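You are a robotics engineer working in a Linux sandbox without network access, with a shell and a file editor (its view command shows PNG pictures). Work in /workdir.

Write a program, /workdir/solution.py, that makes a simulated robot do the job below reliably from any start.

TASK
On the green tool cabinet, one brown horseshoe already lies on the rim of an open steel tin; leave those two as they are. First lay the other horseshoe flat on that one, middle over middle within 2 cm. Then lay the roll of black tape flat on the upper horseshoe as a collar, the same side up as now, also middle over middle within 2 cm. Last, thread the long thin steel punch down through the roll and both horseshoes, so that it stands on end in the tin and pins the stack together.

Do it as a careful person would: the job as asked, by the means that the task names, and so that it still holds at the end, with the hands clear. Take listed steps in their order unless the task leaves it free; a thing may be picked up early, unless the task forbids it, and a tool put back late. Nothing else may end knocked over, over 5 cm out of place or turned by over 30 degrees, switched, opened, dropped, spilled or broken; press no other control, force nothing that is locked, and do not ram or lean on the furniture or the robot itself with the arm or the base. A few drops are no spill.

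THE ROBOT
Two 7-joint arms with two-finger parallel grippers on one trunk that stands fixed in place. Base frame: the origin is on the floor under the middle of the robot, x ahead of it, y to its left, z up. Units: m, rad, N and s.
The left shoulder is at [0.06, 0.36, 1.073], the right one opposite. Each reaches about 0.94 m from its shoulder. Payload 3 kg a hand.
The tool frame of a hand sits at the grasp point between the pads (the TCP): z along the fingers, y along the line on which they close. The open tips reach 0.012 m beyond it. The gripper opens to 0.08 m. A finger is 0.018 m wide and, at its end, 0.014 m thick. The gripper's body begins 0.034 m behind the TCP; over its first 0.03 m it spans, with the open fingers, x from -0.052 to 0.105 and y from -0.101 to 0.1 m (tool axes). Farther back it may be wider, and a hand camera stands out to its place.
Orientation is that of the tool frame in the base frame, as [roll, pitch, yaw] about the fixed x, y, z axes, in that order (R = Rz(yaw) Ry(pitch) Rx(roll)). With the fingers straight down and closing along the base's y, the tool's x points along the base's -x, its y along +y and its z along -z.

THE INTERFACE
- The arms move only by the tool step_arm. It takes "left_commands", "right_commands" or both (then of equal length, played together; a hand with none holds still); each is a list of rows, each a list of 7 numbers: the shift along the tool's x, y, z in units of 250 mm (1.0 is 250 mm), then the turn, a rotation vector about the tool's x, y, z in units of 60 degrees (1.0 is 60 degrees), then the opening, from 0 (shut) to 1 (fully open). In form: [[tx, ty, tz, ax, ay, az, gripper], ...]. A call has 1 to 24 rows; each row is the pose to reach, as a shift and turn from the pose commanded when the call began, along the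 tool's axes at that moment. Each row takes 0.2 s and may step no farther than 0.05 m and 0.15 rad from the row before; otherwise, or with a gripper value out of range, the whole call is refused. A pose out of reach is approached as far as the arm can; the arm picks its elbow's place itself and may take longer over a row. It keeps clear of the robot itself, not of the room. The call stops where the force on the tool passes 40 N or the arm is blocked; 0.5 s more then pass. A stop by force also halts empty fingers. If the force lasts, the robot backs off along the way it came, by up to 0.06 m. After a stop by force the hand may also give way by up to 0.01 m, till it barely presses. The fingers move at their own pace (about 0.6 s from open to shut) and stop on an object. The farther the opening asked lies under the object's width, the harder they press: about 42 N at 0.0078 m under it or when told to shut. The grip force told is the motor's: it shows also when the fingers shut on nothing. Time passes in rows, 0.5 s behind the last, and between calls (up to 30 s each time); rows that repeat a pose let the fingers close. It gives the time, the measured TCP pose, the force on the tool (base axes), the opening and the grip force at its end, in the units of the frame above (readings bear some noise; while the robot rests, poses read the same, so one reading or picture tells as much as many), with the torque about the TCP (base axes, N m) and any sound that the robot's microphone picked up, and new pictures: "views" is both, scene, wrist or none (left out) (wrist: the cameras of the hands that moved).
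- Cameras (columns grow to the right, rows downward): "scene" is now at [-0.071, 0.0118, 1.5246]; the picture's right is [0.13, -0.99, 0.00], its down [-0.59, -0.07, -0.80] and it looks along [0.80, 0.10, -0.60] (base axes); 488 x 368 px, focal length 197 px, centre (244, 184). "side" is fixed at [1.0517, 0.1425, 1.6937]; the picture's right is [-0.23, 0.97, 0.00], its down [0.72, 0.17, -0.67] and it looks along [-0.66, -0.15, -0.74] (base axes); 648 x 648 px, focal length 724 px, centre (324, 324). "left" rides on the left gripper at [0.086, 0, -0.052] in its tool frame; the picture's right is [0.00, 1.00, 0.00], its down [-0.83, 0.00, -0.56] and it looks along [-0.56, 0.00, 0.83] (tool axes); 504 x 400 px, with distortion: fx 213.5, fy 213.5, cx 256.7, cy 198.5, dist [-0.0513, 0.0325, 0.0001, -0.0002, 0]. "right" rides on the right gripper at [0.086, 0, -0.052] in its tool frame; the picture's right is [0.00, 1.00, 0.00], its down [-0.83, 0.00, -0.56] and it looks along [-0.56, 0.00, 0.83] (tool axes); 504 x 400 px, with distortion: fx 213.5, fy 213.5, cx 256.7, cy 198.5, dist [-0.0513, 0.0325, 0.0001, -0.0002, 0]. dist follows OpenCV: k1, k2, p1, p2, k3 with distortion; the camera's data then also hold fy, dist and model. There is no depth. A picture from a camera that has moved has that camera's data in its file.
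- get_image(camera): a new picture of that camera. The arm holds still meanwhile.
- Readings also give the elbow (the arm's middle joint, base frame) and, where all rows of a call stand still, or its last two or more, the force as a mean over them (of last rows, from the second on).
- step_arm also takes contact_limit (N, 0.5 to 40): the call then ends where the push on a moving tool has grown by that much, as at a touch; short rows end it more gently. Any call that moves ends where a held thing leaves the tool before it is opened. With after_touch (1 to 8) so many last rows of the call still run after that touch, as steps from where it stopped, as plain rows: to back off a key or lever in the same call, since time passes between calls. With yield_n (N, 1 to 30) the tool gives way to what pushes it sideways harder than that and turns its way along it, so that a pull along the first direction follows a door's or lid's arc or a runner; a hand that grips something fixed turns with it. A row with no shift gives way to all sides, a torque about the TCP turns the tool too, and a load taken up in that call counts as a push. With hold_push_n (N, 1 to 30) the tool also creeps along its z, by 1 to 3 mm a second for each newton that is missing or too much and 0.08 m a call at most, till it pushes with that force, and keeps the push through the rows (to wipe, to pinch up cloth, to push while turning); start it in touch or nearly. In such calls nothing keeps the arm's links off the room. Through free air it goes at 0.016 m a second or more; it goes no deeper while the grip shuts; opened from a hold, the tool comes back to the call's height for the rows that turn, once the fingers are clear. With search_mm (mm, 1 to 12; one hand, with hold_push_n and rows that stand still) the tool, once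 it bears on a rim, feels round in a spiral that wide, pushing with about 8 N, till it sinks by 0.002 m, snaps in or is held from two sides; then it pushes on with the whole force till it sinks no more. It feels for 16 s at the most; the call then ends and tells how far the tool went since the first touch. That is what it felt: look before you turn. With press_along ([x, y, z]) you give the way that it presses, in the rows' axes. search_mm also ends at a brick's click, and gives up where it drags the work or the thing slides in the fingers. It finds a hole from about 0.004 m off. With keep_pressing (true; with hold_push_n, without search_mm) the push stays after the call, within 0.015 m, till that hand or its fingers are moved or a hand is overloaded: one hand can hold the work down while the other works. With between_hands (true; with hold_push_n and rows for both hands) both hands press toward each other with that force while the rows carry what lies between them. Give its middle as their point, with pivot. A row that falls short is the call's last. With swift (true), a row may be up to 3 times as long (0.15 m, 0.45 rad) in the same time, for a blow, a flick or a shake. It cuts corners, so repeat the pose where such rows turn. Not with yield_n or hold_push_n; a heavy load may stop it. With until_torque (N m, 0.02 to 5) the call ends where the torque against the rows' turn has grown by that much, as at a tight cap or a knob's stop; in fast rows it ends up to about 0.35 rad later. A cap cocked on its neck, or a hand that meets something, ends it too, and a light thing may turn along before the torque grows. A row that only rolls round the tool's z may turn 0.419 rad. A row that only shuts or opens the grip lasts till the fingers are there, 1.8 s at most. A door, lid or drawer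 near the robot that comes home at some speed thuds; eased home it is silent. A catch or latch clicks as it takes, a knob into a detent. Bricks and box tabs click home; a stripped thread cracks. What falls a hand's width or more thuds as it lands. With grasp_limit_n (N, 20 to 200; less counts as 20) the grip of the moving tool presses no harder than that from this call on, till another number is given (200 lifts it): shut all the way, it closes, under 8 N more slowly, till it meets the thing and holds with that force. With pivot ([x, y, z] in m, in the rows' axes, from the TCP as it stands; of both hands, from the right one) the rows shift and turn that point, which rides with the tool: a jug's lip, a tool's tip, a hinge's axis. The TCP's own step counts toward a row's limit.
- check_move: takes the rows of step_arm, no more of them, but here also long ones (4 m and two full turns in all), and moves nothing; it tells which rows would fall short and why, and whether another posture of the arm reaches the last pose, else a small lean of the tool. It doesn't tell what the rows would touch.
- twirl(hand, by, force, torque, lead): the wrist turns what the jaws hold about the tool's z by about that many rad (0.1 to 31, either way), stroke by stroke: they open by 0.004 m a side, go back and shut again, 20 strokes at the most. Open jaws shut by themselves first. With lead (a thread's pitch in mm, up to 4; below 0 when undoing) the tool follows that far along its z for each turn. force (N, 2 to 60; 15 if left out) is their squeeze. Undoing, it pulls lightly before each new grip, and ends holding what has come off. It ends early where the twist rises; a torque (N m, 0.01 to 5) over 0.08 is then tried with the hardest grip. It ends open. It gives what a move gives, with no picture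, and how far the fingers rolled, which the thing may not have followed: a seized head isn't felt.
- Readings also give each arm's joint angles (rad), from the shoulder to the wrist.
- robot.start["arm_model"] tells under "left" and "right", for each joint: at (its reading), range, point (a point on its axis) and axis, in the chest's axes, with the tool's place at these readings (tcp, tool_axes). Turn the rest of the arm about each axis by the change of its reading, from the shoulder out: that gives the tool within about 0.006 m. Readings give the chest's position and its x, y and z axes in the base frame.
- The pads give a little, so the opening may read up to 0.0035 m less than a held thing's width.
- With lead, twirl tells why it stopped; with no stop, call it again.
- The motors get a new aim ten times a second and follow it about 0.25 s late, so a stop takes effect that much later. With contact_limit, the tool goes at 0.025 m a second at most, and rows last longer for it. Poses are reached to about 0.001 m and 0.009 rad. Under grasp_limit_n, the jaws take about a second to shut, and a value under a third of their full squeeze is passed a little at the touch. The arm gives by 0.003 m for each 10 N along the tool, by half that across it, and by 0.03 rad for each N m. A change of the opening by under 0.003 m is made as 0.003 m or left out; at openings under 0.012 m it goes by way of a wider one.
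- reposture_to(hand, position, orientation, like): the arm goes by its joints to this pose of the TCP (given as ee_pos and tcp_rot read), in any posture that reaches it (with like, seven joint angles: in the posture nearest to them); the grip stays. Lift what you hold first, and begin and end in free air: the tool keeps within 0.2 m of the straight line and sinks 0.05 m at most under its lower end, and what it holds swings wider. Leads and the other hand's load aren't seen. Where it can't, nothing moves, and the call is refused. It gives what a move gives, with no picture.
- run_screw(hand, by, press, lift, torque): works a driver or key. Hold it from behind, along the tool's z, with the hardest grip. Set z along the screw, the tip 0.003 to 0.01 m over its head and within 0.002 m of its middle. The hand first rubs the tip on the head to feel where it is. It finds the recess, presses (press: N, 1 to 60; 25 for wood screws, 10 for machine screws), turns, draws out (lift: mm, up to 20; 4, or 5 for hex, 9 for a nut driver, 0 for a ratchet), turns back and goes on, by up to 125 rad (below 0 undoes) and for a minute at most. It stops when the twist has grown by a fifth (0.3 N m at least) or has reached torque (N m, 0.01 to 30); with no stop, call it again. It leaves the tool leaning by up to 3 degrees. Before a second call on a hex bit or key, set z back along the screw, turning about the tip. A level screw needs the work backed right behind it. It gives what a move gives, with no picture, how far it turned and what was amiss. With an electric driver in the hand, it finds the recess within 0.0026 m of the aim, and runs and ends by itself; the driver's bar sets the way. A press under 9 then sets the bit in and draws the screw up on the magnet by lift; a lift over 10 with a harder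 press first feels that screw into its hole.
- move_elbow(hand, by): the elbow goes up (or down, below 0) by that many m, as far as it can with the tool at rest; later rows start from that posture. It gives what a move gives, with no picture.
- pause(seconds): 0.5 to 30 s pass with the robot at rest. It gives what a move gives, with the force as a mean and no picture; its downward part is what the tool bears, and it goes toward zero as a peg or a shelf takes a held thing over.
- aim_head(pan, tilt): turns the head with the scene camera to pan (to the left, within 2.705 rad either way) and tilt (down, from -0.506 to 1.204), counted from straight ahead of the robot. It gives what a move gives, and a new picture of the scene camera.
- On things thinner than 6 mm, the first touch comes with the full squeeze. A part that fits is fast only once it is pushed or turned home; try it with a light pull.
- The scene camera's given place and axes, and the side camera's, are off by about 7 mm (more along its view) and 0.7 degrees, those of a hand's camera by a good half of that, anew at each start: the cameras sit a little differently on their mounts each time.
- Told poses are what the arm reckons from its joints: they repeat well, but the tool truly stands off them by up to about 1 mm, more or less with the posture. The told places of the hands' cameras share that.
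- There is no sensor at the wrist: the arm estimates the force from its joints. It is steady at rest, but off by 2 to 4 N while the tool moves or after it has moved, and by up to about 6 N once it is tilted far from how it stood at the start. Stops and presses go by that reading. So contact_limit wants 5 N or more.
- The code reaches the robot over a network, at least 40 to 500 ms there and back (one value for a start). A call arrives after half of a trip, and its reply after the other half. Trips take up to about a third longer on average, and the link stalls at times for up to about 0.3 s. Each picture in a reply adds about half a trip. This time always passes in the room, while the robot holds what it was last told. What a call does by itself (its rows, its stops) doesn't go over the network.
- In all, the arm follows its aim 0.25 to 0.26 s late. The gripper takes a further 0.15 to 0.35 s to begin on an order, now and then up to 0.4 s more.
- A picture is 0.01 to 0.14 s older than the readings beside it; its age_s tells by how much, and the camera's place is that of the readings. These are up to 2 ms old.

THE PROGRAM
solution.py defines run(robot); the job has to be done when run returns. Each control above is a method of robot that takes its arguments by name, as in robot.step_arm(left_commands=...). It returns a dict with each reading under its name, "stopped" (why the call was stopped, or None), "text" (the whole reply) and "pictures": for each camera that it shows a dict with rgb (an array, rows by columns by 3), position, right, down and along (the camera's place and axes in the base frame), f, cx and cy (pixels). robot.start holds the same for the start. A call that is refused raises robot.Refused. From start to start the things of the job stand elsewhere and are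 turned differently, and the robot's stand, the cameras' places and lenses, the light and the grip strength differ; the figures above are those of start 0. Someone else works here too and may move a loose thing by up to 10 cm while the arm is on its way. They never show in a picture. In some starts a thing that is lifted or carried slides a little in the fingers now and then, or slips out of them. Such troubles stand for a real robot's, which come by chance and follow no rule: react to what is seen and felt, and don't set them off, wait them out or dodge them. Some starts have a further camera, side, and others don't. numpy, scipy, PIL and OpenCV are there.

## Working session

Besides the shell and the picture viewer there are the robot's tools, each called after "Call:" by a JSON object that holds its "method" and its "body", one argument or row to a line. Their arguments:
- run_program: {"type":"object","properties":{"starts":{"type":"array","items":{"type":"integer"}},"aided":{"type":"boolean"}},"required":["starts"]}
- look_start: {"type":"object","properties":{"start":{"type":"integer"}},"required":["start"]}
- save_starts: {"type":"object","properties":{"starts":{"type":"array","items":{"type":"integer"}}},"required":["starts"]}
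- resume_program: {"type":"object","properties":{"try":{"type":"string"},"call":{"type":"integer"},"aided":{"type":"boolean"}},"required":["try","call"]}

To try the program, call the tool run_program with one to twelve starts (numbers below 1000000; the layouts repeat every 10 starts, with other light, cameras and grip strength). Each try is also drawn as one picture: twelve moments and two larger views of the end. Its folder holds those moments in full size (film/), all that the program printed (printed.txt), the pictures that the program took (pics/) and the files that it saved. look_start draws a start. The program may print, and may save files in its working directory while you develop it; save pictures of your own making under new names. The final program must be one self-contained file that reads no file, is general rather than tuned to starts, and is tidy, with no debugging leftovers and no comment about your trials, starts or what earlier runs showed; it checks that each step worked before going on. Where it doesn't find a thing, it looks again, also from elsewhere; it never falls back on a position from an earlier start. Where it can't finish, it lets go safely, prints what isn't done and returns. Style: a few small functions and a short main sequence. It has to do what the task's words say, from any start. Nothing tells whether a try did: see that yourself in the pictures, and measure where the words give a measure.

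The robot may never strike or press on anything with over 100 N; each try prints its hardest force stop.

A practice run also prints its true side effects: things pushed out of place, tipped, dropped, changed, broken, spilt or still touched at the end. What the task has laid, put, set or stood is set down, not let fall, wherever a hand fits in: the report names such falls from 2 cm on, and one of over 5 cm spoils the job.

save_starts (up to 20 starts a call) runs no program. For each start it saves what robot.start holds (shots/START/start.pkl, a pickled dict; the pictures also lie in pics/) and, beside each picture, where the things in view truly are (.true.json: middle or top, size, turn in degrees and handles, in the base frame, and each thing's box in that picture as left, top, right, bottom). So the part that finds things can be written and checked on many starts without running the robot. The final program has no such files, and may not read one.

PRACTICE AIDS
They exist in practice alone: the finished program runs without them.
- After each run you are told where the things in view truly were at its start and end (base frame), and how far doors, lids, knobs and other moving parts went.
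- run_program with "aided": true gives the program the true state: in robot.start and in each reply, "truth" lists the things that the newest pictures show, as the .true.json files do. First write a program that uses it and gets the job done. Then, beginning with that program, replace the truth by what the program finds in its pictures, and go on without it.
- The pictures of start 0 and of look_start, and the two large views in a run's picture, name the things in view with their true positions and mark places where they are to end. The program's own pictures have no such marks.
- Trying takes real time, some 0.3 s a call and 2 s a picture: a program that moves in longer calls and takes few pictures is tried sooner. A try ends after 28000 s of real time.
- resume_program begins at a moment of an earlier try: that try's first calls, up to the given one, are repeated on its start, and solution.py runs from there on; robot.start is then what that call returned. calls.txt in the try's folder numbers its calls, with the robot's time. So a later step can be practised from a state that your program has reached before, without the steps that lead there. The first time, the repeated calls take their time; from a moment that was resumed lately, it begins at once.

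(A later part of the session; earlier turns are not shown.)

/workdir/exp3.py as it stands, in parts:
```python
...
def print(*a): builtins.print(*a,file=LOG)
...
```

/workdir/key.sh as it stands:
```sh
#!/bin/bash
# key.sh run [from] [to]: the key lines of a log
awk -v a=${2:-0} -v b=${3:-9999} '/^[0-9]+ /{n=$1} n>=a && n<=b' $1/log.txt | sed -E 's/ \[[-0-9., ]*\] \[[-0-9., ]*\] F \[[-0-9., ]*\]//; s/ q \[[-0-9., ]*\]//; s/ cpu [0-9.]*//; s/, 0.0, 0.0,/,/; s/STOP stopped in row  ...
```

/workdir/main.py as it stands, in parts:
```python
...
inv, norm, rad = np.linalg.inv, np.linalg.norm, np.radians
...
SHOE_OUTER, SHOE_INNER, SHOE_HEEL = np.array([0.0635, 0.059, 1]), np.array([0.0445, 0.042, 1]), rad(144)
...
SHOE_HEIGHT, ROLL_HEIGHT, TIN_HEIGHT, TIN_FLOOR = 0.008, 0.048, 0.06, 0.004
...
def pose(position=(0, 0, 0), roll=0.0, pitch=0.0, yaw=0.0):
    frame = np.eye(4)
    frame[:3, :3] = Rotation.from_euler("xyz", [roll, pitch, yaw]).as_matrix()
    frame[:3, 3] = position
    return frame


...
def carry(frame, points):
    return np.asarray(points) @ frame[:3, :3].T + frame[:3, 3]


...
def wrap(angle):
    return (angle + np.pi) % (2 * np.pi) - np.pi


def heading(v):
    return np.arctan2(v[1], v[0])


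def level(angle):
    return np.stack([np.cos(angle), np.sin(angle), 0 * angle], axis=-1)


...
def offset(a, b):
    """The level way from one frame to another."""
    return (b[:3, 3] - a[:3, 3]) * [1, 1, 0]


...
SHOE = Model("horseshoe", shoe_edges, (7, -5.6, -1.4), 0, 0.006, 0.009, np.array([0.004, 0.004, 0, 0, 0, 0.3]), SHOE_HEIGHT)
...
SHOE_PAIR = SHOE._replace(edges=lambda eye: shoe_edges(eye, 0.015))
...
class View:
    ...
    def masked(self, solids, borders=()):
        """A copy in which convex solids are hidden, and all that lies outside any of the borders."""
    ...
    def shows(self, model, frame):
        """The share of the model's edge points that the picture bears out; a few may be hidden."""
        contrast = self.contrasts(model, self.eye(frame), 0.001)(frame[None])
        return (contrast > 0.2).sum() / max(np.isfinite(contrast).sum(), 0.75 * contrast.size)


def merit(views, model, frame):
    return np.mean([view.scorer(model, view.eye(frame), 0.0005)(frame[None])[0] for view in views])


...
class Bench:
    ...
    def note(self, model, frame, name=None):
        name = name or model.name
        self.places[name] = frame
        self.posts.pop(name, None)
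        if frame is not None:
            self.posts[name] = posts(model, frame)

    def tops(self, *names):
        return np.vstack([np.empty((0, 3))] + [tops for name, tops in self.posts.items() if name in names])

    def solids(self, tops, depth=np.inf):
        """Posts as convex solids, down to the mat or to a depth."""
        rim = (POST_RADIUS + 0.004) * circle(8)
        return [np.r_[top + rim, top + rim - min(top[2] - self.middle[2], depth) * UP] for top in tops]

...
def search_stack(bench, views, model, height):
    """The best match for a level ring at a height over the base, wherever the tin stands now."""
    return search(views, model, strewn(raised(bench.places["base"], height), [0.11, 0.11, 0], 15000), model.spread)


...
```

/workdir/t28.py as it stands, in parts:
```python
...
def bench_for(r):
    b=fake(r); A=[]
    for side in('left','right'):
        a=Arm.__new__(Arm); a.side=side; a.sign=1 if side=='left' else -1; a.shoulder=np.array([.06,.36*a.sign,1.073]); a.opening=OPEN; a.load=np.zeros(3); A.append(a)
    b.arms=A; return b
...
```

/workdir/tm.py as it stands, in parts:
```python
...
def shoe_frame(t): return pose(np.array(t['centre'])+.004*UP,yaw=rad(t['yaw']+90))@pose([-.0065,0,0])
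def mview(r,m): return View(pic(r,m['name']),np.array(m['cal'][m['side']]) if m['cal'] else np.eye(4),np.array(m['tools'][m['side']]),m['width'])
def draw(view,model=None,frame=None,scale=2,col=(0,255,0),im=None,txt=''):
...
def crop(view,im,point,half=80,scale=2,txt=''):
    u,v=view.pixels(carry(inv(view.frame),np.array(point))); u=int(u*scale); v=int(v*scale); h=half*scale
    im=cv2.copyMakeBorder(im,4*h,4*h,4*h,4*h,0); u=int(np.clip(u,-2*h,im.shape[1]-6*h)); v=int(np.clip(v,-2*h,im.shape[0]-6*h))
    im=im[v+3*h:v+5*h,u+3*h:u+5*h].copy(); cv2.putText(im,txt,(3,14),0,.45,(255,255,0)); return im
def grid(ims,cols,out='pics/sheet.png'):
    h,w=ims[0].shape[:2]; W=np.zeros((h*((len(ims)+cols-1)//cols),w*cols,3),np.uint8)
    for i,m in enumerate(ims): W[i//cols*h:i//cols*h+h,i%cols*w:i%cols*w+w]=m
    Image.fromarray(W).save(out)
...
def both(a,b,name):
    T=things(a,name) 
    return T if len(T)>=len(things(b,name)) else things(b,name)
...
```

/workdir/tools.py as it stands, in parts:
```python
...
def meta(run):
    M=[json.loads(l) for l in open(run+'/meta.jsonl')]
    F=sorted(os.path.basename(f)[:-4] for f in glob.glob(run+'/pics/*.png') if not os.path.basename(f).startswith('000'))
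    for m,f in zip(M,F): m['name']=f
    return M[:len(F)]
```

Call:
{"method": "run_program", "body": {
  "starts": [70,71,72,73,75,76,77,78,79,84],
  "aided": true
}}

```text
start 70: the program ran to its end; ended at 338 s after 174 calls; force stops 0; side effects: none; picture: runs/014_start70/film.png
truly, at the start (base frame, m): horseshoe middle [0.516, -0.129, 0.964], turned 40.0 degrees; horseshoe middle [0.686, -0.004, 1.024], turned 23.0 degrees; duct tape middle [0.658, 0.248, 0.984], turned -96.0 degrees; hot punch middle [0.555, 0.08, 0.968], turned -90.0 degrees; offcut tin middle [0.689, -0.011, 0.99], turned 22.0 degrees
truly, at the end (base frame, m): horseshoe middle [0.683, -0.004, 1.032], turned 31.0 degrees; horseshoe middle [0.686, -0.004, 1.024], turned 23.0 degrees; duct tape middle [0.688, -0.01, 1.06], turned 160.0 degrees; hot punch middle [0.71, 0.0, 1.057], turned -37.0 degrees; offcut tin middle [0.689, -0.011, 0.99], turned 23.0 degrees
truly, parts that move: top tool cabinet drawer slides from 0 (shut) to 375 (open) mm: 0 at the start, 0 to 0 on the way, 0 at the end; second tool cabinet drawer slides from 0 (shut) to 375 (open) mm: 0 at the start, 0 to 0 on the way, 0 at the end; third tool cabinet drawer slides from 0 (shut) to 375 (open) mm: 0 at the start, 0 to 0 on the way, 0 at the end; fourth tool cabinet drawer slides from 0 (shut) to 375 (open) mm: 0 at the start, 0 to 0 on the way, 0 at the end
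Done: the horseshoes and the roll are stacked, and the punch stands in the tin.

start 71: the program ran to its end; ended at 403 s after 199 calls; force stops 0; side effects: none; picture: runs/014_start71/film.png
truly, at the start (base frame, m): horseshoe middle [0.644, -0.228, 0.964], turned -70.0 degrees; horseshoe middle [0.735, 0.019, 1.024], turned 114.0 degrees; duct tape middle [0.79, 0.171, 0.984], turned -71.0 degrees; hot punch middle [0.555, 0.03, 0.968], turned -90.0 degrees; offcut tin middle [0.742, 0.022, 0.99], turned 114.0 degrees; tape measure middle [0.819, -0.19, 0.993], turned -90.0 degrees
truly, at the end (base frame, m): horseshoe middle [0.741, 0.016, 1.032], turned 174.0 degrees; horseshoe middle [0.735, 0.019, 1.024], turned 114.0 degrees; duct tape middle [0.742, 0.026, 1.06], turned -65.0 degrees; hot punch middle [0.763, 0.038, 1.057], turned -33.0 degrees; offcut tin middle [0.742, 0.022, 0.99], turned 114.0 degrees
truly, parts that move: top tool cabinet drawer slides from 0 (shut) to 375 (open) mm: 0 at the start, 0 to 0 on the way, 0 at the end; second tool cabinet drawer slides from 0 (shut) to 375 (open) mm: 0 at the start, 0 to 0 on the way, 0 at the end; third tool cabinet drawer slides from 0 (shut) to 375 (open) mm: 0 at the start, 0 to 0 on the way, 0 at the end; fourth tool cabinet drawer slides from 0 (shut) to 375 (open) mm: 0 at the start, 0 to 0 on the way, 0 at the end
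Done: the horseshoes and the roll are stacked, and the punch stands in the tin.

start 72: the program ran to its end; ended at 347 s after 171 calls; force stops 0; side effects: none; picture: runs/014_start72/film.png
truly, at the start (base frame, m): horseshoe middle [0.479, -0.176, 0.964], turned 43.0 degrees; horseshoe middle [0.634, -0.043, 1.024], turned -96.0 degrees; duct tape middle [0.642, 0.285, 0.984], turned -124.0 degrees; hot punch middle [0.505, 0.08, 0.968], turned -90.0 degrees; offcut tin middle [0.626, -0.042, 0.99], turned -96.0 degrees; tape measure middle [0.769, -0.14, 0.993], turned -90.0 degrees; top tool cabinet drawer middle [0.531, 0.08, 0.872], slid to 0.0 (shut 0.0, open 0.375)
truly, at the end (base frame, m): horseshoe middle [0.627, -0.036, 1.032], turned -16.0 degrees; horseshoe middle [0.634, -0.043, 1.024], turned -95.0 degrees; duct tape middle [0.627, -0.042, 1.06], turned -133.0 degrees; hot punch middle [0.648, -0.031, 1.057], turned -59.0 degrees; offcut tin middle [0.626, -0.042, 0.99], turned -95.0 degrees; tape measure middle [0.769, -0.14, 0.993], turned -90.0 degrees
truly, parts that move: top tool cabinet drawer slides from 0 (shut) to 375 (open) mm: 0 at the start, 0 to 0 on the way, 0 at the end; second tool cabinet drawer slides from 0 (shut) to 375 (open) mm: 0 at the start, 0 to 0 on the way, 0 at the end; third tool cabinet drawer slides from 0 (shut) to 375 (open) mm: 0 at the start, 0 to 0 on the way, 0 at the end; fourth tool cabinet drawer slides from 0 (shut) to 375 (open) mm: 0 at the start, 0 to 0 on the way, 0 at the end
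Done: the horseshoes and the roll are stacked, and the punch stands in the tin.

start 73: the program ran to its end; ended at 320 s after 164 calls; force stops 0; side effects: none; picture: runs/014_start73/film.png
truly, at the start (base frame, m): horseshoe middle [0.709, -0.172, 0.964], turned -15.0 degrees; horseshoe middle [0.734, 0.015, 1.024], turned 70.0 degrees; duct tape middle [0.812, 0.204, 0.984], turned 168.0 degrees; hot punch middle [0.555, 0.03, 0.968], turned -90.0 degrees; offcut tin middle [0.741, 0.013, 0.99], turned 70.0 degrees; tape measure middle [0.819, -0.19, 0.993], turned -90.0 degrees; top tool cabinet drawer middle [0.581, 0.03, 0.872], slid to 0.0 (shut 0.0, open 0.375)
truly, at the end (base frame, m): horseshoe middle [0.737, 0.017, 1.032], turned 41.0 degrees; horseshoe middle [0.734, 0.015, 1.024], turned 70.0 degrees; duct tape middle [0.742, 0.012, 1.06], turned 160.0 degrees; hot punch middle [0.762, 0.025, 1.057], turned -34.0 degrees; offcut tin middle [0.741, 0.013, 0.99], turned 70.0 degrees
truly, parts that move: top tool cabinet drawer slides from 0 (shut) to 375 (open) mm: 0 at the start, 0 to 0 on the way, 0 at the end; second tool cabinet drawer slides from 0 (shut) to 375 (open) mm: 0 at the start, 0 to 0 on the way, 0 at the end; third tool cabinet drawer slides from 0 (shut) to 375 (open) mm: 0 at the start, 0 to 0 on the way, 0 at the end; fourth tool cabinet drawer slides from 0 (shut) to 375 (open) mm: 0 at the start, 0 to 0 on the way, 0 at the end
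Done: the horseshoes and the roll are stacked, and the punch stands in the tin.

start 75: the program ran to its end; ended at 322 s after 151 calls; force stops 0; side effects: none; picture: runs/014_start75/film.png
truly, at the start (base frame, m): horseshoe middle [0.705, -0.229, 0.964], turned -8.0 degrees; horseshoe middle [0.744, -0.012, 1.024], turned 172.0 degrees; duct tape middle [0.78, 0.151, 0.984], turned 28.0 degrees; hot punch middle [0.555, -0.02, 0.968], turned -90.0 degrees; offcut tin middle [0.745, -0.004, 0.99], turned 172.0 degrees; tape measure middle [0.819, -0.24, 0.993], turned -90.0 degrees
truly, at the end (base frame, m): horseshoe middle [0.739, -0.009, 1.032], turned 114.0 degrees; horseshoe middle [0.744, -0.012, 1.024], turned 172.0 degrees; duct tape middle [0.745, -0.011, 1.06], turned 32.0 degrees; hot punch middle [0.766, -0.024, 1.057], turned 89.0 degrees; offcut tin middle [0.745, -0.004, 0.99], turned 172.0 degrees
truly, parts that move: top tool cabinet drawer slides from 0 (shut) to 375 (open) mm: 0 at the start, 0 to 0 on the way, 0 at the end; second tool cabinet drawer slides from 0 (shut) to 375 (open) mm: 0 at the start, 0 to 0 on the way, 0 at the end; third tool cabinet drawer slides from 0 (shut) to 375 (open) mm: 0 at the start, 0 to 0 on the way, 0 at the end; fourth tool cabinet drawer slides from 0 (shut) to 375 (open) mm: 0 at the start, 0 to 0 on the way, 0 at the end
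Done: the horseshoes and the roll are stacked, and the punch stands in the tin.

start 76: the program ran to its end; ended at 604 s after 246 calls; force stops 0; side effects: none; picture: runs/014_start76/film.png
truly, at the start (base frame, m): horseshoe middle [0.621, -0.152, 0.964], turned 123.0 degrees; horseshoe middle [0.7, 0.151, 1.024], turned -80.0 degrees; duct tape middle [0.476, 0.326, 0.984], turned -32.0 degrees; hot punch middle [0.505, 0.08, 0.968], turned -90.0 degrees; offcut tin middle [0.693, 0.15, 0.99], turned -80.0 degrees; tape measure middle [0.769, -0.14, 0.993], turned -90.0 degrees; top tool cabinet drawer middle [0.531, 0.08, 0.872], slid to 0.0 (shut 0.0, open 0.375)
truly, at the end (base frame, m): horseshoe middle [0.692, 0.125, 1.032], turned -158.0 degrees; horseshoe middle [0.7, 0.151, 1.024], turned -80.0 degrees; duct tape middle [0.689, 0.144, 1.06], turned -37.0 degrees; hot punch middle [0.703, 0.164, 1.057], turned -75.0 degrees; offcut tin middle [0.693, 0.15, 0.99], turned -80.0 degrees; tape measure middle [0.769, -0.14, 0.993], turned -90.0 degrees
truly, parts that move: top tool cabinet drawer slides from 0 (shut) to 375 (open) mm: 0 at the start, 0 to 0 on the way, 0 at the end; second tool cabinet drawer slides from 0 (shut) to 375 (open) mm: 0 at the start, 0 to 0 on the way, 0 at the end; third tool cabinet drawer slides from 0 (shut) to 375 (open) mm: 0 at the start, 0 to 0 on the way, 0 at the end; fourth tool cabinet drawer slides from 0 (shut) to 375 (open) mm: 0 at the start, 0 to 0 on the way, 0 at the end
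Done: the horseshoes and the roll are stacked, and the punch stands in the tin.

start 77: the program ran to its end; ended at 364 s after 153 calls; force stops 0; side effects: none; picture: runs/014_start77/film.png
truly, at the start (base frame, m): horseshoe middle [0.62, -0.192, 0.964], turned 103.0 degrees; horseshoe middle [0.733, 0.092, 1.024], turned 141.0 degrees; duct tape middle [0.62, 0.345, 0.984], turned 77.0 degrees; hot punch middle [0.555, 0.08, 0.968], turned -90.0 degrees; offcut tin middle [0.738, 0.098, 0.99], turned 141.0 degrees
truly, at the end (base frame, m): horseshoe middle [0.732, 0.096, 1.032], turned 91.0 degrees; horseshoe middle [0.733, 0.095, 1.024], turned 142.0 degrees; duct tape middle [0.74, 0.099, 1.06], turned 75.0 degrees; hot punch middle [0.76, 0.113, 1.057], turned -28.0 degrees; offcut tin middle [0.737, 0.106, 0.99], turned 144.0 degrees
truly, parts that move: top tool cabinet drawer slides from 0 (shut) to 375 (open) mm: 0 at the start, 0 to 0 on the way, 0 at the end; second tool cabinet drawer slides from 0 (shut) to 375 (open) mm: 0 at the start, 0 to 0 on the way, 0 at the end; third tool cabinet drawer slides from 0 (shut) to 375 (open) mm: 0 at the start, 0 to 0 on the way, 0 at the end; fourth tool cabinet drawer slides from 0 (shut) to 375 (open) mm: 0 at the start, 0 to 0 on the way, 0 at the end
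Done: the horseshoes and the roll are stacked, and the punch stands in the tin.

start 78: the program ran to its end; ended at 305 s after 152 calls; force stops 0; side effects: none; picture: runs/014_start78/film.png
truly, at the start (base frame, m): horseshoe middle [0.645, -0.127, 0.964], turned 161.0 degrees; horseshoe middle [0.679, 0.018, 1.024], turned 149.0 degrees; duct tape middle [0.697, 0.218, 0.984], turned 17.0 degrees; hot punch middle [0.505, 0.03, 0.968], turned -90.0 degrees; offcut tin middle [0.683, 0.025, 0.99], turned 149.0 degrees; tape measure middle [0.769, -0.19, 0.993], turned -90.0 degrees
truly, at the end (base frame, m): horseshoe middle [0.682, 0.018, 1.032], turned 159.0 degrees; horseshoe middle [0.679, 0.018, 1.024], turned 149.0 degrees; duct tape middle [0.687, 0.027, 1.06], turned 20.0 degrees; hot punch middle [0.71, 0.037, 1.057], turned -35.0 degrees; offcut tin middle [0.683, 0.025, 0.99], turned 149.0 degrees; tape measure middle [0.769, -0.19, 0.993], turned -90.0 degrees
truly, parts that move: top tool cabinet drawer slides from 0 (shut) to 375 (open) mm: 0 at the start, 0 to 0 on the way, 0 at the end; second tool cabinet drawer slides from 0 (shut) to 375 (open) mm: 0 at the start, 0 to 0 on the way, 0 at the end; third tool cabinet drawer slides from 0 (shut) to 375 (open) mm: 0 at the start, 0 to 0 on the way, 0 at the end; fourth tool cabinet drawer slides from 0 (shut) to 375 (open) mm: 0 at the start, 0 to 0 on the way, 0 at the end
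Done: the horseshoes and the roll are stacked, and the punch stands in the tin.

start 79: the program ran to its end; ended at 357 s after 174 calls; force stops 0; side effects: none; picture: runs/014_start79/film.png
truly, at the start (base frame, m): horseshoe middle [0.538, -0.154, 0.964], turned -46.0 degrees; horseshoe middle [0.668, 0.08, 1.024], turned -90.0 degrees; duct tape middle [0.759, 0.347, 0.984], turned 123.0 degrees; hot punch middle [0.505, 0.08, 0.968], turned -90.0 degrees; offcut tin middle [0.66, 0.08, 0.99], turned -90.0 degrees; tape measure middle [0.769, -0.14, 0.993], turned -90.0 degrees
truly, at the end (base frame, m): horseshoe middle [0.666, 0.085, 1.032], turned -46.0 degrees; horseshoe middle [0.668, 0.081, 1.024], turned -90.0 degrees; duct tape middle [0.663, 0.081, 1.06], turned 116.0 degrees; hot punch middle [0.684, 0.094, 1.057], turned -32.0 degrees; offcut tin middle [0.66, 0.081, 0.99], turned -90.0 degrees; tape measure middle [0.769, -0.14, 0.993], turned -90.0 degrees
truly, parts that move: top tool cabinet drawer slides from 0 (shut) to 375 (open) mm: 0 at the start, 0 to 0 on the way, 0 at the end; second tool cabinet drawer slides from 0 (shut) to 375 (open) mm: 0 at the start, 0 to 0 on the way, 0 at the end; third tool cabinet drawer slides from 0 (shut) to 375 (open) mm: 0 at the start, 0 to 0 on the way, 0 at the end; fourth tool cabinet drawer slides from 0 (shut) to 375 (open) mm: 0 at the start, 0 to 0 on the way, 0 at the end
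Done: the horseshoes and the roll are stacked, and the punch stands in the tin.

start 84: the program ran to its end; ended at 429 s after 188 calls; force stops 0; side effects: none; picture: runs/014_start84/film.png
truly, at the start (base frame, m): horseshoe middle [0.467, -0.159, 0.964], turned 106.0 degrees; horseshoe middle [0.687, 0.045, 1.024], turned -86.0 degrees; duct tape middle [0.479, 0.335, 0.984], turned 49.0 degrees; hot punch middle [0.505, 0.08, 0.968], turned -90.0 degrees; offcut tin middle [0.679, 0.044, 0.99], turned -86.0 degrees; tape measure middle [0.769, -0.14, 0.993], turned -90.0 degrees; top tool cabinet drawer middle [0.531, 0.08, 0.872], slid to 0.0 (shut 0.0, open 0.375)
truly, at the end (base frame, m): horseshoe middle [0.692, 0.035, 1.032], turned -160.0 degrees; horseshoe middle [0.692, 0.044, 1.024], turned -77.0 degrees; duct tape middle [0.689, 0.041, 1.06], turned 42.0 degrees; hot punch middle [0.71, 0.051, 1.057], turned -36.0 degrees; offcut tin middle [0.68, 0.045, 0.99], turned -86.0 degrees; tape measure middle [0.769, -0.14, 0.993], turned -90.0 degrees
truly, parts that move: top tool cabinet drawer slides from 0 (shut) to 375 (open) mm: 0 at the start, 0 to 0 on the way, 0 at the end; second tool cabinet drawer slides from 0 (shut) to 375 (open) mm: 0 at the start, 0 to 0 on the way, 0 at the end; third tool cabinet drawer slides from 0 (shut) to 375 (open) mm: 0 at the start, 0 to 0 on the way, 0 at the end; fourth tool cabinet drawer slides from 0 (shut) to 375 (open) mm: 0 at the start, 0 to 0 on the way, 0 at the end
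Done: the horseshoes and the roll are stacked, and the punch stands in the tin.
```

```bash
cd /workdir; python summ.py '014*'; ./key.sh runs/014_start76 46 250 | grep -E "T horseshoe|T duct|TROUBLE|\* inspect|DROP|choose \(" | cut -c1-170 | awk '!/inhand/' | head -50
```

```text
014_start70 Done: th rrllll shoe 2/3 z1.032 roll 2 z1.060 punch 24 z1.057 lean 12 49:DROP-horseshoe 50:it slipped out of the fing@lay/move 112:it slipped out of the fing@lay/move
014_start71 Done: th rrrllll shoe 1/7 z1.032 roll 4 z1.060 punch 26 z1.057 lean 12 45:it is sliding out of the f@lay/still_held 68:it is sliding out of the f@lay/still_held 94:DROP-horseshoe 95:it slipped out of the fing@lay/move
014_start72 Done: th rrrlll shoe 2/10 z1.032 roll 2 z1.060 punch 25 z1.057 lean 12 48:DROP-horseshoe 49:it slipped out of the fing@lay/move 111:it slipped out of the fing@lay/move
014_start73 Done: th rrrlll shoe 1/4 z1.032 roll 1 z1.060 punch 24 z1.057 lean 13 48:DROP-horseshoe 49:it slipped out of the fing@lay/move 104:it has moved@lay/pick
014_start75 Done: th rrrlr shoe 1/6 z1.032 roll 5 z1.060 punch 29 z1.057 lean 12 48:DROP-horseshoe 49:it slipped out of the fing@lay/move
014_start76 Done: th llll shoe 19/27 z1.032 roll 13 z1.060 punch 17 z1.057 lean 13 45:it is sliding out of the f@lay/still_held 71:DROP-horseshoe 72:it slipped out of the fing@lay/move 79:it is not to be seen@ 85:it is not to be seen@ 91:it is not to be seen@ 97:it is not to be seen@ 103:it is not to be seen@ 109:it is not to be seen@ 115:it is not to be seen@ 121:it is not to be seen@ 127:it is not to be seen@ 133:it is not to be seen@ 139:it is not to be seen@ 145:it is not to be seen@ 151:it is not to be seen@ 157:it is not to be seen@ 163:it is not to be seen@ 169:it is not to be seen@ 175:it is not to be seen@ 181:it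 is not to be seen@ 187:it is not to be seen@
014_start77 Done: th lllll shoe 4/1 z1.032 roll 3 z1.060 punch 24 z1.057 lean 13 48:DROP-horseshoe 49:it slipped out of the fing@lay/move
014_start78 Done: th rrrll shoe 2/3 z1.032 roll 4 z1.060 punch 30 z1.057 lean 12 48:DROP-horseshoe 49:it slipped out of the fing@lay/move
014_start79 Done: th lrllll shoe 1/4 z1.032 roll 2 z1.060 punch 27 z1.057 lean 12 48:DROP-horseshoe 49:it slipped out of the fing@lay/move 86:it is sliding out of the f@lay/still_held
014_start84 Done: th rrrllll shoe 4/9 z1.032 roll 1 z1.060 punch 31 z1.057 lean 12 48:DROP-horseshoe 49:it slipped out of the fing@lay/move 87:it is sliding out of the f@lay/still_held 128:it has moved@lay/pick
 * inspect (['horseshoe', 'roll', 'punch'], {'base': [695, 151, 1028, 0, 11], 'horseshoe': [624, -151, 968, 0, -152], 'roll': [476, 326, 1008, 0, -17]
 * choose ('left', [571.9, -141.8, 973.6, 180.0, 0.0, 76.0], [678.6, 100.7, 1041.6, 180.0, 0.0, 158.7])
DROPPED horseshoe
 T horseshoe [0.692, 0.125, 1.032] -158.0 0 
TROUBLE it slipped out of the fingers ['lay', 'move', 'run']
 * inspect (['horseshoe', 'roll', 'punch'], {'base': [695, 151, 1028, 0, 11], 'horseshoe': None, 'roll': [476, 326, 1008, 0, -135], 'punch': [506, 81,
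TROUBLE it is not to be seen []
 * inspect (['horseshoe', 'roll', 'punch'], {'base': [695, 151, 1028, 0, 11], 'horseshoe': None, 'roll': [476, 326, 1008, 0, 128], 'punch': [506, 81, 
TROUBLE it is not to be seen []
 * inspect (['horseshoe', 'roll', 'punch'], {'base': [695, 151, 1028, 0, 11], 'horseshoe': None, 'roll': [476, 326, 1008, 0, 156], 'punch': [506, 81, 
TROUBLE it is not to be seen []
 * inspect (['horseshoe', 'roll', 'punch'], {'base': [695, 151, 1028, 0, 11], 'horseshoe': None, 'roll': [477, 326, 1008, 0, 134], 'punch': [504, 81, 
TROUBLE it is not to be seen []
 * inspect (['horseshoe', 'roll', 'punch'], {'base': [695, 151, 1028, 0, 11], 'horseshoe': None, 'roll': [476, 326, 1008, 0, -19], 'punch': [505, 80, 
TROUBLE it is not to be seen []
 * inspect (['horseshoe', 'roll', 'punch'], {'base': [695, 151, 1028, 0, 11], 'horseshoe': None, 'roll': [477, 326, 1008, 0, -13], 'punch': [507, 81, 
TROUBLE it is not to be seen []
 * inspect (['horseshoe', 'roll', 'punch'], {'base': [695, 151, 1028, 0, 11], 'horseshoe': None, 'roll': [476, 326, 1008, 0, 126], 'punch': [506, 81, 
TROUBLE it is not to be seen []
 * inspect (['horseshoe', 'roll', 'punch'], {'base': [695, 151, 1028, 0, 11], 'horseshoe': None, 'roll': [476, 326, 1008, 0, -177], 'punch': [506, 80,
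TROUBLE it is not to be seen []
 * inspect (['horseshoe', 'roll', 'punch'], {'base': [695, 151, 1028, 0, 11], 'horseshoe': None, 'roll': [476, 326, 1008, 0, 174], 'punch': [506, 80, 
TROUBLE it is not to be seen []
 * inspect (['horseshoe', 'roll', 'punch'], {'base': [695, 151, 1028, 0, 11], 'horseshoe': None, 'roll': [476, 326, 1008, 0, -63], 'punch': [504, 80, 
TROUBLE it is not to be seen []
 * inspect (['horseshoe', 'roll', 'punch'], {'base': [695, 151, 1028, 0, 11], 'horseshoe': None, 'roll': [476, 326, 1008, 0, -132], 'punch': [505, 81,
TROUBLE it is not to be seen []
 * inspect (['horseshoe', 'roll', 'punch'], {'base': [695, 151, 1028, 0, 11], 'horseshoe': None, 'roll': [476, 326, 1008, 0, 132], 'punch': [506, 80, 
TROUBLE it is not to be seen []
 * inspect (['horseshoe', 'roll', 'punch'], {'base': [695, 151, 1028, 0, 11], 'horseshoe': None, 'roll': [477, 326, 1008, 0, 5], 'punch': [506, 81, 96
TROUBLE it is not to be seen []
 * inspect (['horseshoe', 'roll', 'punch'], {'base': [695, 151, 1028, 0, 11], 'horseshoe': None, 'roll': [477, 326, 1008, 0, -160], 'punch': [504, 81,
TROUBLE it is not to be seen []
 * inspect (['horseshoe', 'roll', 'punch'], {'base': [695, 151, 1028, 0, 11], 'horseshoe': None, 'roll': [477, 326, 1008, 0, 110], 'punch': [506, 81, 
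TROUBLE it is not to be seen []
 * inspect (['horseshoe', 'roll', 'punch'], {'base': [695, 151, 1028, 0, 11], 'horseshoe': None, 'roll': [477, 326, 1008, 0, 117], 'punch': [504, 80, 
TROUBLE it is not to be seen []
 * inspect (['horseshoe', 'roll', 'punch'], {'base': [695, 151, 1028, 0, 11], 'horseshoe': None, 'roll': [476, 326, 1008, 0, -130], 'punch': [504, 80,
TROUBLE it is not to be seen []
 * inspect (['horseshoe', 'roll', 'punch'], {'base': [695, 151, 1028, 0, 11], 'horseshoe': None, 'roll': [476, 326, 1008, 0, 158], 'punch': [506, 81, 
TROUBLE it is not to be seen []
 * inspect (['horseshoe', 'roll', 'punch'], {'base': [695, 151, 1028, 0, 11], 'horseshoe': None, 'roll': [476, 326, 1008, 0, 46], 'punch': [506, 80, 9
TROUBLE it is not to be seen []
 * inspect (['roll', 'punch'], {'base': [695, 151, 1028, 0, 11], 'horseshoe': [691, 145, 1036, 0, 92], 'roll': [477, 326, 1008, 0, 114], 'punch': [505
 * choose ('left', [463.5, 279.8, 992.1, 180.0, 0.0, 164.1], [672.2, 100.6, 1068.1, 180.0, 0.0, 156.8])
 * inspect (['punch'], {'base': [695, 151, 1028, 0, 11], 'horseshoe': [691, 145, 1036, 0, 92], 'roll': [688, 144, 1084, 0, 28], 'punch': [506, 81, 968
 * choose ('left', [445.7, 81.1, 976.6, 180.0, -35.0, -0.6], [521.7, 124.6, 1143.1, 180.0, 55.0, 117.5])
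 * inspect ([], {'base': [695, 151, 1028, 0, 11], 'horseshoe': [691, 145, 1036, 0, 92], 'roll': [689, 144, 1084, 0, -1], 'punch': None})
```

```bash
cd /workdir; cat t28.py | head -40; cat t29.py | head -40; grep -n "^def \|^[A-Za-z_]* *=" tm.py | cut -c1-170
```

```text
from tm import *
import pickle
def bench_for(r):
    b=fake(r); A=[]
    for side in('left','right'):
        a=Arm.__new__(Arm); a.side=side; a.sign=1 if side=='left' else -1; a.shoulder=np.array([.06,.36*a.sign,1.073]); a.opening=OPEN; a.load=np.zeros(3); A.append(a)
    b.arms=A; return b
if __name__=='__main__':
  for r in ('runs/012_start59','runs/012_start63'):
    b=bench_for(r); base=b.places['base']; b.note(SHOE,raised(base,.008)); b.note(ROLL,raised(base,.056)); print(r,base[:3,3],b.middle)
    for dx,dy in ((-.15,0),(-.12,.15),(-.12,-.15),(0,.2)):
        s=''
        for yaw in range(0,360,30):
            F=pose(b.middle+[dx,dy,.008],yaw=rad(yaw)); b.note(PUNCH,F)
            if b.inside(posts(PUNCH,F)).min()<.005 or b.room(posts(PUNCH,F)*[1,1,0]+[0,0,.962],'punch')<0: s+='   . '; continue
            try: P=list(punch_plans(b)); s+=('%4.1f'%min(p[0] for p in P)+min(P,key=lambda p:p[0])[1].side[0]) if P else ' --- '
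            except Trouble: s+=' room'
        print(dx,dy,s)
from t28 import *
import time
def at_survey(r,k=-1):
    b=bench_for(r); S=[m for m in meta(r) if 'survey' in m['tag']][-2:]; b.views=[mview(r,m) for m in S]; return b,S
for r in ('runs/012_start57','runs/012_start62','runs/012_start59','runs/012_start63'):
    b,S=at_survey(r)
    if r[-2:] in('59','63'): b.note(SHOE,raised(b.places['base'],.008))
    t=time.time(); left=inspect(b); model=left[0]; print(r,[m.name for m in left],vec(b.places[model.name]),'tilt',np.degrees(tilt(b.places[model.name])).round(),'cramped',cramped(b,model),round(time.time()-t,1))
    def fake_choose(bench,plans):
        P=sorted(plans,key=lambda p:p[0]); print(len(P),[(round(float(p[0]),1),p[1].side,vec(p[2]).round().tolist(),vec(p[3][0]).round().tolist()) for p in P[:2]]); raise Trouble
    main.choose=fake_choose; t=time.time()
    try: draw_clear(b,model)
    except Trouble: print('cpu',round(time.time()-t,1))
5:def vec(F): return np.r_[F[:3,3]*1000,np.degrees(Rotation.from_matrix(F[:3,:3]).as_euler('xyz'))].round(1)
6:def things(m,name): return sorted([t for t in m['truth'] if t['name']==name],key=lambda t:t['centre'][2])
7:def shoe_frame(t): return pose(np.array(t['centre'])+.004*UP,yaw=rad(t['yaw']+90))@pose([-.0065,0,0])
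8:def mview(r,m): return View(pic(r,m['name']),np.array(m['cal'][m['side']]) if m['cal'] else np.eye(4),np.array(m['tools'][m['side']]),m['width'])
9:def draw(view,model=None,frame=None,scale=2,col=(0,255,0),im=None,txt=''):
18:def crop(view,im,point,half=80,scale=2,txt=''):
22:def grid(ims,cols,out='pics/sheet.png'):
26:def show(r,ns,cols=3,scale=1):
29:def surveys(r):
32:def both(a,b,name):
36:def fake(r):
```

```bash
cd /workdir; sed -n 1,4p tm.py | cut -c1-200; sed -n 9,48p tm.py; cat > t30.py <<'E'
from t28 import *
r='runs/014_start76'; S=[m for m in meta(r) if 'survey' in m['tag'] and m['n']>72][:6]
ims=[]
for m in S:
    v=mview(r,m); ims.append(crop(v,draw(v,scale=4),np.array([.695,.15,1.03]),half=50,scale=4,txt=str(m['n'])))
grid(ims,3)
E
python t30.py
```

```text
from tools import *
import importlib, main
from main import *
np.set_printoptions(precision=4,suppress=True,linewidth=170)
def draw(view,model=None,frame=None,scale=2,col=(0,255,0),im=None,txt=''):
    if im is None:
        im=view.lens['rgb'].copy(); im[view.hidden>0,2]//=2
        im=cv2.resize(im,None,fx=scale,fy=scale,interpolation=cv2.INTER_CUBIC)
    if model:
        P,_=model.edges(view.eye(frame)); u,v=view.pixels(carry(inv(view.frame)@frame,P))
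        for a,b in zip(u,v):
            if abs(a)<2000 and abs(b)<2000: cv2.circle(im,(int((a+.5)*scale),int((b+.5)*scale)),1,col,-1)
    cv2.putText(im,txt,(3,14),0,.45,(255,255,0)); return im
def crop(view,im,point,half=80,scale=2,txt=''):
    u,v=view.pixels(carry(inv(view.frame),np.array(point))); u=int(u*scale); v=int(v*scale); h=half*scale
    im=cv2.copyMakeBorder(im,4*h,4*h,4*h,4*h,0); u=int(np.clip(u,-2*h,im.shape[1]-6*h)); v=int(np.clip(v,-2*h,im.shape[0]-6*h))
    im=im[v+3*h:v+5*h,u+3*h:u+5*h].copy(); cv2.putText(im,txt,(3,14),0,.45,(255,255,0)); return im
def grid(ims,cols,out='pics/sheet.png'):
    h,w=ims[0].shape[:2]; W=np.zeros((h*((len(ims)+cols-1)//cols),w*cols,3),np.uint8)
    for i,m in enumerate(ims): W[i//cols*h:i//cols*h+h,i%cols*w:i%cols*w+w]=m
    Image.fromarray(W).save(out)
def show(r,ns,cols=3,scale=1):
    M={m['n']:m for m in meta(r)}
    grid([draw(mview(r,M[n]),scale=scale,txt='%d %s'%(n,M[n]['tag'][5:40])) for n in ns],cols)
def surveys(r):
    M=[m for m in meta(r) if 'survey' in m['tag'] and 'get_bearings' not in m['tag']]
    return [(a,b) for a,b in zip(M,M[1:]) if a['side']=='left' and b['side']=='right' and b['n']-a['n']<4]
def both(a,b,name):
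    T=things(a,name) 
    return T if len(T)>=len(things(b,name)) else things(b,name)
R8=sorted(glob.glob('runs/008_*'))+['runs/007_start20']
def fake(r):
    """a Bench for a run, with the true tray and base"""
    M=meta(r); b=Bench.__new__(Bench); b.places=dict.fromkeys(["base","horseshoe","roll","punch"]); b.posts={}; b.setbacks=0; b.threaded=False; b.closeups=[]
    p=[t for m in M[:8] for t in things(m,'hot punch')][0]
    b.tray=pose([p['centre'][0]+.125,p['centre'][1],.96]); b.middle=b.tray[:3,3]
    base=max([t for m in M[:4] for t in things(m,'horseshoe')],key=lambda t:t['centre'][2])
    b.note(SHOE,shoe_frame(base),'base'); b.survey=lambda:None
    b.posts['measure']=b.middle+[.139,-.22,.07]+np.r_[0.033 * circle(14), 0.012 * circle(4)]
    return b
```

View /workdir/pics/sheet.png

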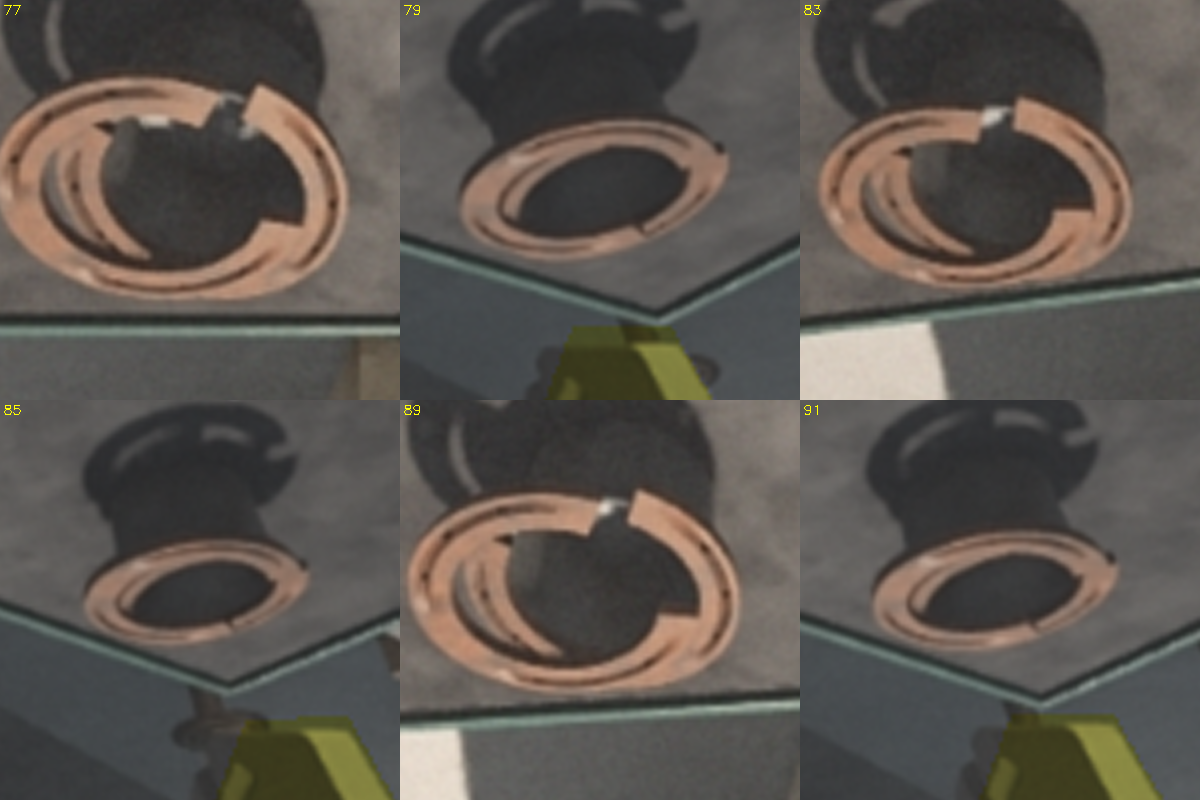

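```bash
cd /workdir; cat > t31.py <<'E'
from t28 import *
import re,sys
def walls(base,grow):
    arc=level(np.linspace(-1,1,13)*SHOE_HEEL)
    rim=np.stack([arc*(SHOE_OUTER+grow),arc*(SHOE_INNER-grow)],1)
    return [carry(base,np.r_[a,b]) for a,b in zip(rim,rim[1:])]
rows=[]
for r in ['runs/014_start76']+sorted(glob.glob('runs/013_*'))[::2]+['runs/014_start77','runs/014_start84']:
    b=bench_for(r); M=[m for m in meta(r) if 'survey' in m['tag'] and 'get_bear' not in m['tag']]
    L=open(r+'/log.txt').read(); e=eval(re.findall(r"\* inspect (\(.*\)) cpu",L)[-1])[1]['base']; base=pose(np.array(e[:3])/1000,yaw=rad(e[4])); b.note(SHOE,base,'base')
    k=0
    for a,c in zip(M[::2],M[1::2]):
        sh=both(a,c,'horseshoe'); ro=both(a,c,'duct tape')
        if len(sh)<2 or sh[0]['centre'][2]<1.02 or (ro and ro[0]['centre'][2]>1.03): continue
        k+=1
        if k>(4 if r.endswith('76') else 1): break
        T=shoe_frame(sh[1]); V=[mview(r,a),mview(r,c)]
        err=lambda F:'%4.1f/%4d'%(1000*norm(offset(T,F)),np.degrees(wrap(heading(F[:3,0])-heading(T[:3,0]))))
        pair=search_stack(b,V,SHOE_PAIR,SHOE_HEIGHT); s=r[5:]+' off %2.0f pair '%(1000*norm(offset(base,T)))+err(pair)+' sh %.2f'%max(v.shows(SHOE_PAIR,pair) for v in V)
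        for grow in(0.0,0.002):
            W=[v.masked(walls(base,grow)) for v in V]; F=search_stack(b,W,SHOE,SHOE_HEIGHT)
            s+=' | '+err(F)+' sh %.2f m %.2f full %.2f %.2f'%(max(v.shows(SHOE,F) for v in W),merit(W,SHOE,F),max(v.shows(SHOE,F) for v in V),merit(V,SHOE,F)/merit(V,SHOE_PAIR,pair))
        print(s)
E
python t31.py
```

```text
014_start76 off 21 pair 15.8/ 157 sh 0.75 |  1.3/   0 sh 0.97 m 0.37 full 0.84 1.17 |  1.3/  -1 sh 0.93 m 0.36 full 0.85 1.16
014_start76 off 21 pair 15.6/ 155 sh 0.79 |  2.1/  -1 sh 0.97 m 0.37 full 0.85 1.10 |  2.6/   0 sh 0.93 m 0.36 full 0.84 1.09
014_start76 off 21 pair 16.8/ 137 sh 0.74 |  1.4/  -1 sh 0.98 m 0.38 full 0.85 1.23 |  1.4/  -2 sh 0.88 m 0.36 full 0.85 1.23
014_start76 off 21 pair 15.1/ 159 sh 0.75 |  1.5/   0 sh 0.95 m 0.39 full 0.81 1.20 |  1.6/  -1 sh 0.93 m 0.37 full 0.82 1.18
013_start25 off  2 pair  0.7/   0 sh 0.99 |  3.2/  -1 sh 0.67 m 0.29 full 0.88 0.93 | 15.4/-103 sh 0.50 m 0.20 full 0.71 0.66
013_start42 off  0 pair  3.7/  -2 sh 1.00 |  8.6/   5 sh 0.58 m 0.23 full 0.72 0.73 |  6.7/  52 sh 0.57 m 0.19 full 0.79 0.73
013_start53 off  1 pair  2.2/ -98 sh 0.91 |  3.9/  -1 sh 0.70 m 0.30 full 0.89 0.95 |  4.6/   8 sh 0.67 m 0.28 full 0.89 0.90
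013_start64 off  2 pair  0.8/  99 sh 0.91 |  5.1/ -33 sh 0.68 m 0.26 full 0.72 0.79 |  6.7/ -36 sh 0.60 m 0.23 full 0.75 0.68
013_start66 off  0 pair  1.2/ 107 sh 0.95 |  5.3/  -1 sh 0.67 m 0.29 full 0.91 0.95 |  6.0/  -2 sh 0.65 m 0.26 full 0.89 0.90
013_start68 off  1 pair  2.2/  -2 sh 0.99 |  4.3/   1 sh 0.62 m 0.23 full 0.99 0.95 |  4.3/   2 sh 0.57 m 0.19 full 0.97 0.95
014_start77 off  2 pair  0.9/   0 sh 0.97 |  4.6/   3 sh 0.72 m 0.28 full 0.94 0.94 |  5.9/   5 sh 0.63 m 0.24 full 0.93 0.88
014_start84 off  2 pair  0.5/  77 sh 0.93 |  4.5/   0 sh 0.70 m 0.27 full 0.82 0.89 |  5.5/ -50 sh 0.58 m 0.24 full 0.82 0.77
```

```bash
cd /workdir; python - <<'E'
s=open('t31.py').read()
s=s.replace("for grow in(0.0,0.002):","for grow in(0.0,):").replace("walls(base,grow)) for","b.solids(b.tops('base'),0)) for")
open('t32.py','w').write(s)
E
python t32.py
```

```text
014_start76 off 21 pair 15.8/ 157 sh 0.75 |  1.6/   5 sh 0.52 m 0.20 full 0.79 1.07
014_start76 off 21 pair 15.4/ 156 sh 0.80 |  2.5/  29 sh 0.48 m 0.20 full 0.74 0.87
014_start76 off 21 pair 16.8/ 137 sh 0.74 |  2.2/   1 sh 0.52 m 0.20 full 0.85 1.16
014_start76 off 21 pair 15.1/ 159 sh 0.75 |  1.5/   4 sh 0.52 m 0.20 full 0.78 1.11
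013_start25 off  2 pair  0.8/   0 sh 0.99 | 93.1/ 163 sh 0.28 m 0.09 full 0.35 0.27
013_start42 off  0 pair  3.7/  -2 sh 1.00 | 105.4/ -17 sh 0.39 m 0.11 full 0.40 0.24
013_start53 off  1 pair  2.2/ -98 sh 0.90 |  6.2/-134 sh 0.37 m 0.14 full 0.79 0.71
013_start64 off  2 pair  0.8/  99 sh 0.91 |  8.3/   7 sh 0.48 m 0.11 full 0.68 0.62
013_start66 off  0 pair  1.1/ 107 sh 0.95 |  8.0/  50 sh 0.35 m 0.15 full 0.71 0.67
013_start68 off  1 pair  2.1/  -2 sh 0.99 |  8.4/   6 sh 0.33 m 0.10 full 0.79 0.71
014_start77 off  2 pair  1.1/  -1 sh 0.97 |  6.4/ 137 sh 0.38 m 0.10 full 0.61 0.46
014_start84 off  2 pair  0.5/  77 sh 0.93 |  6.9/  -2 sh 0.42 m 0.16 full 0.76 0.73
```

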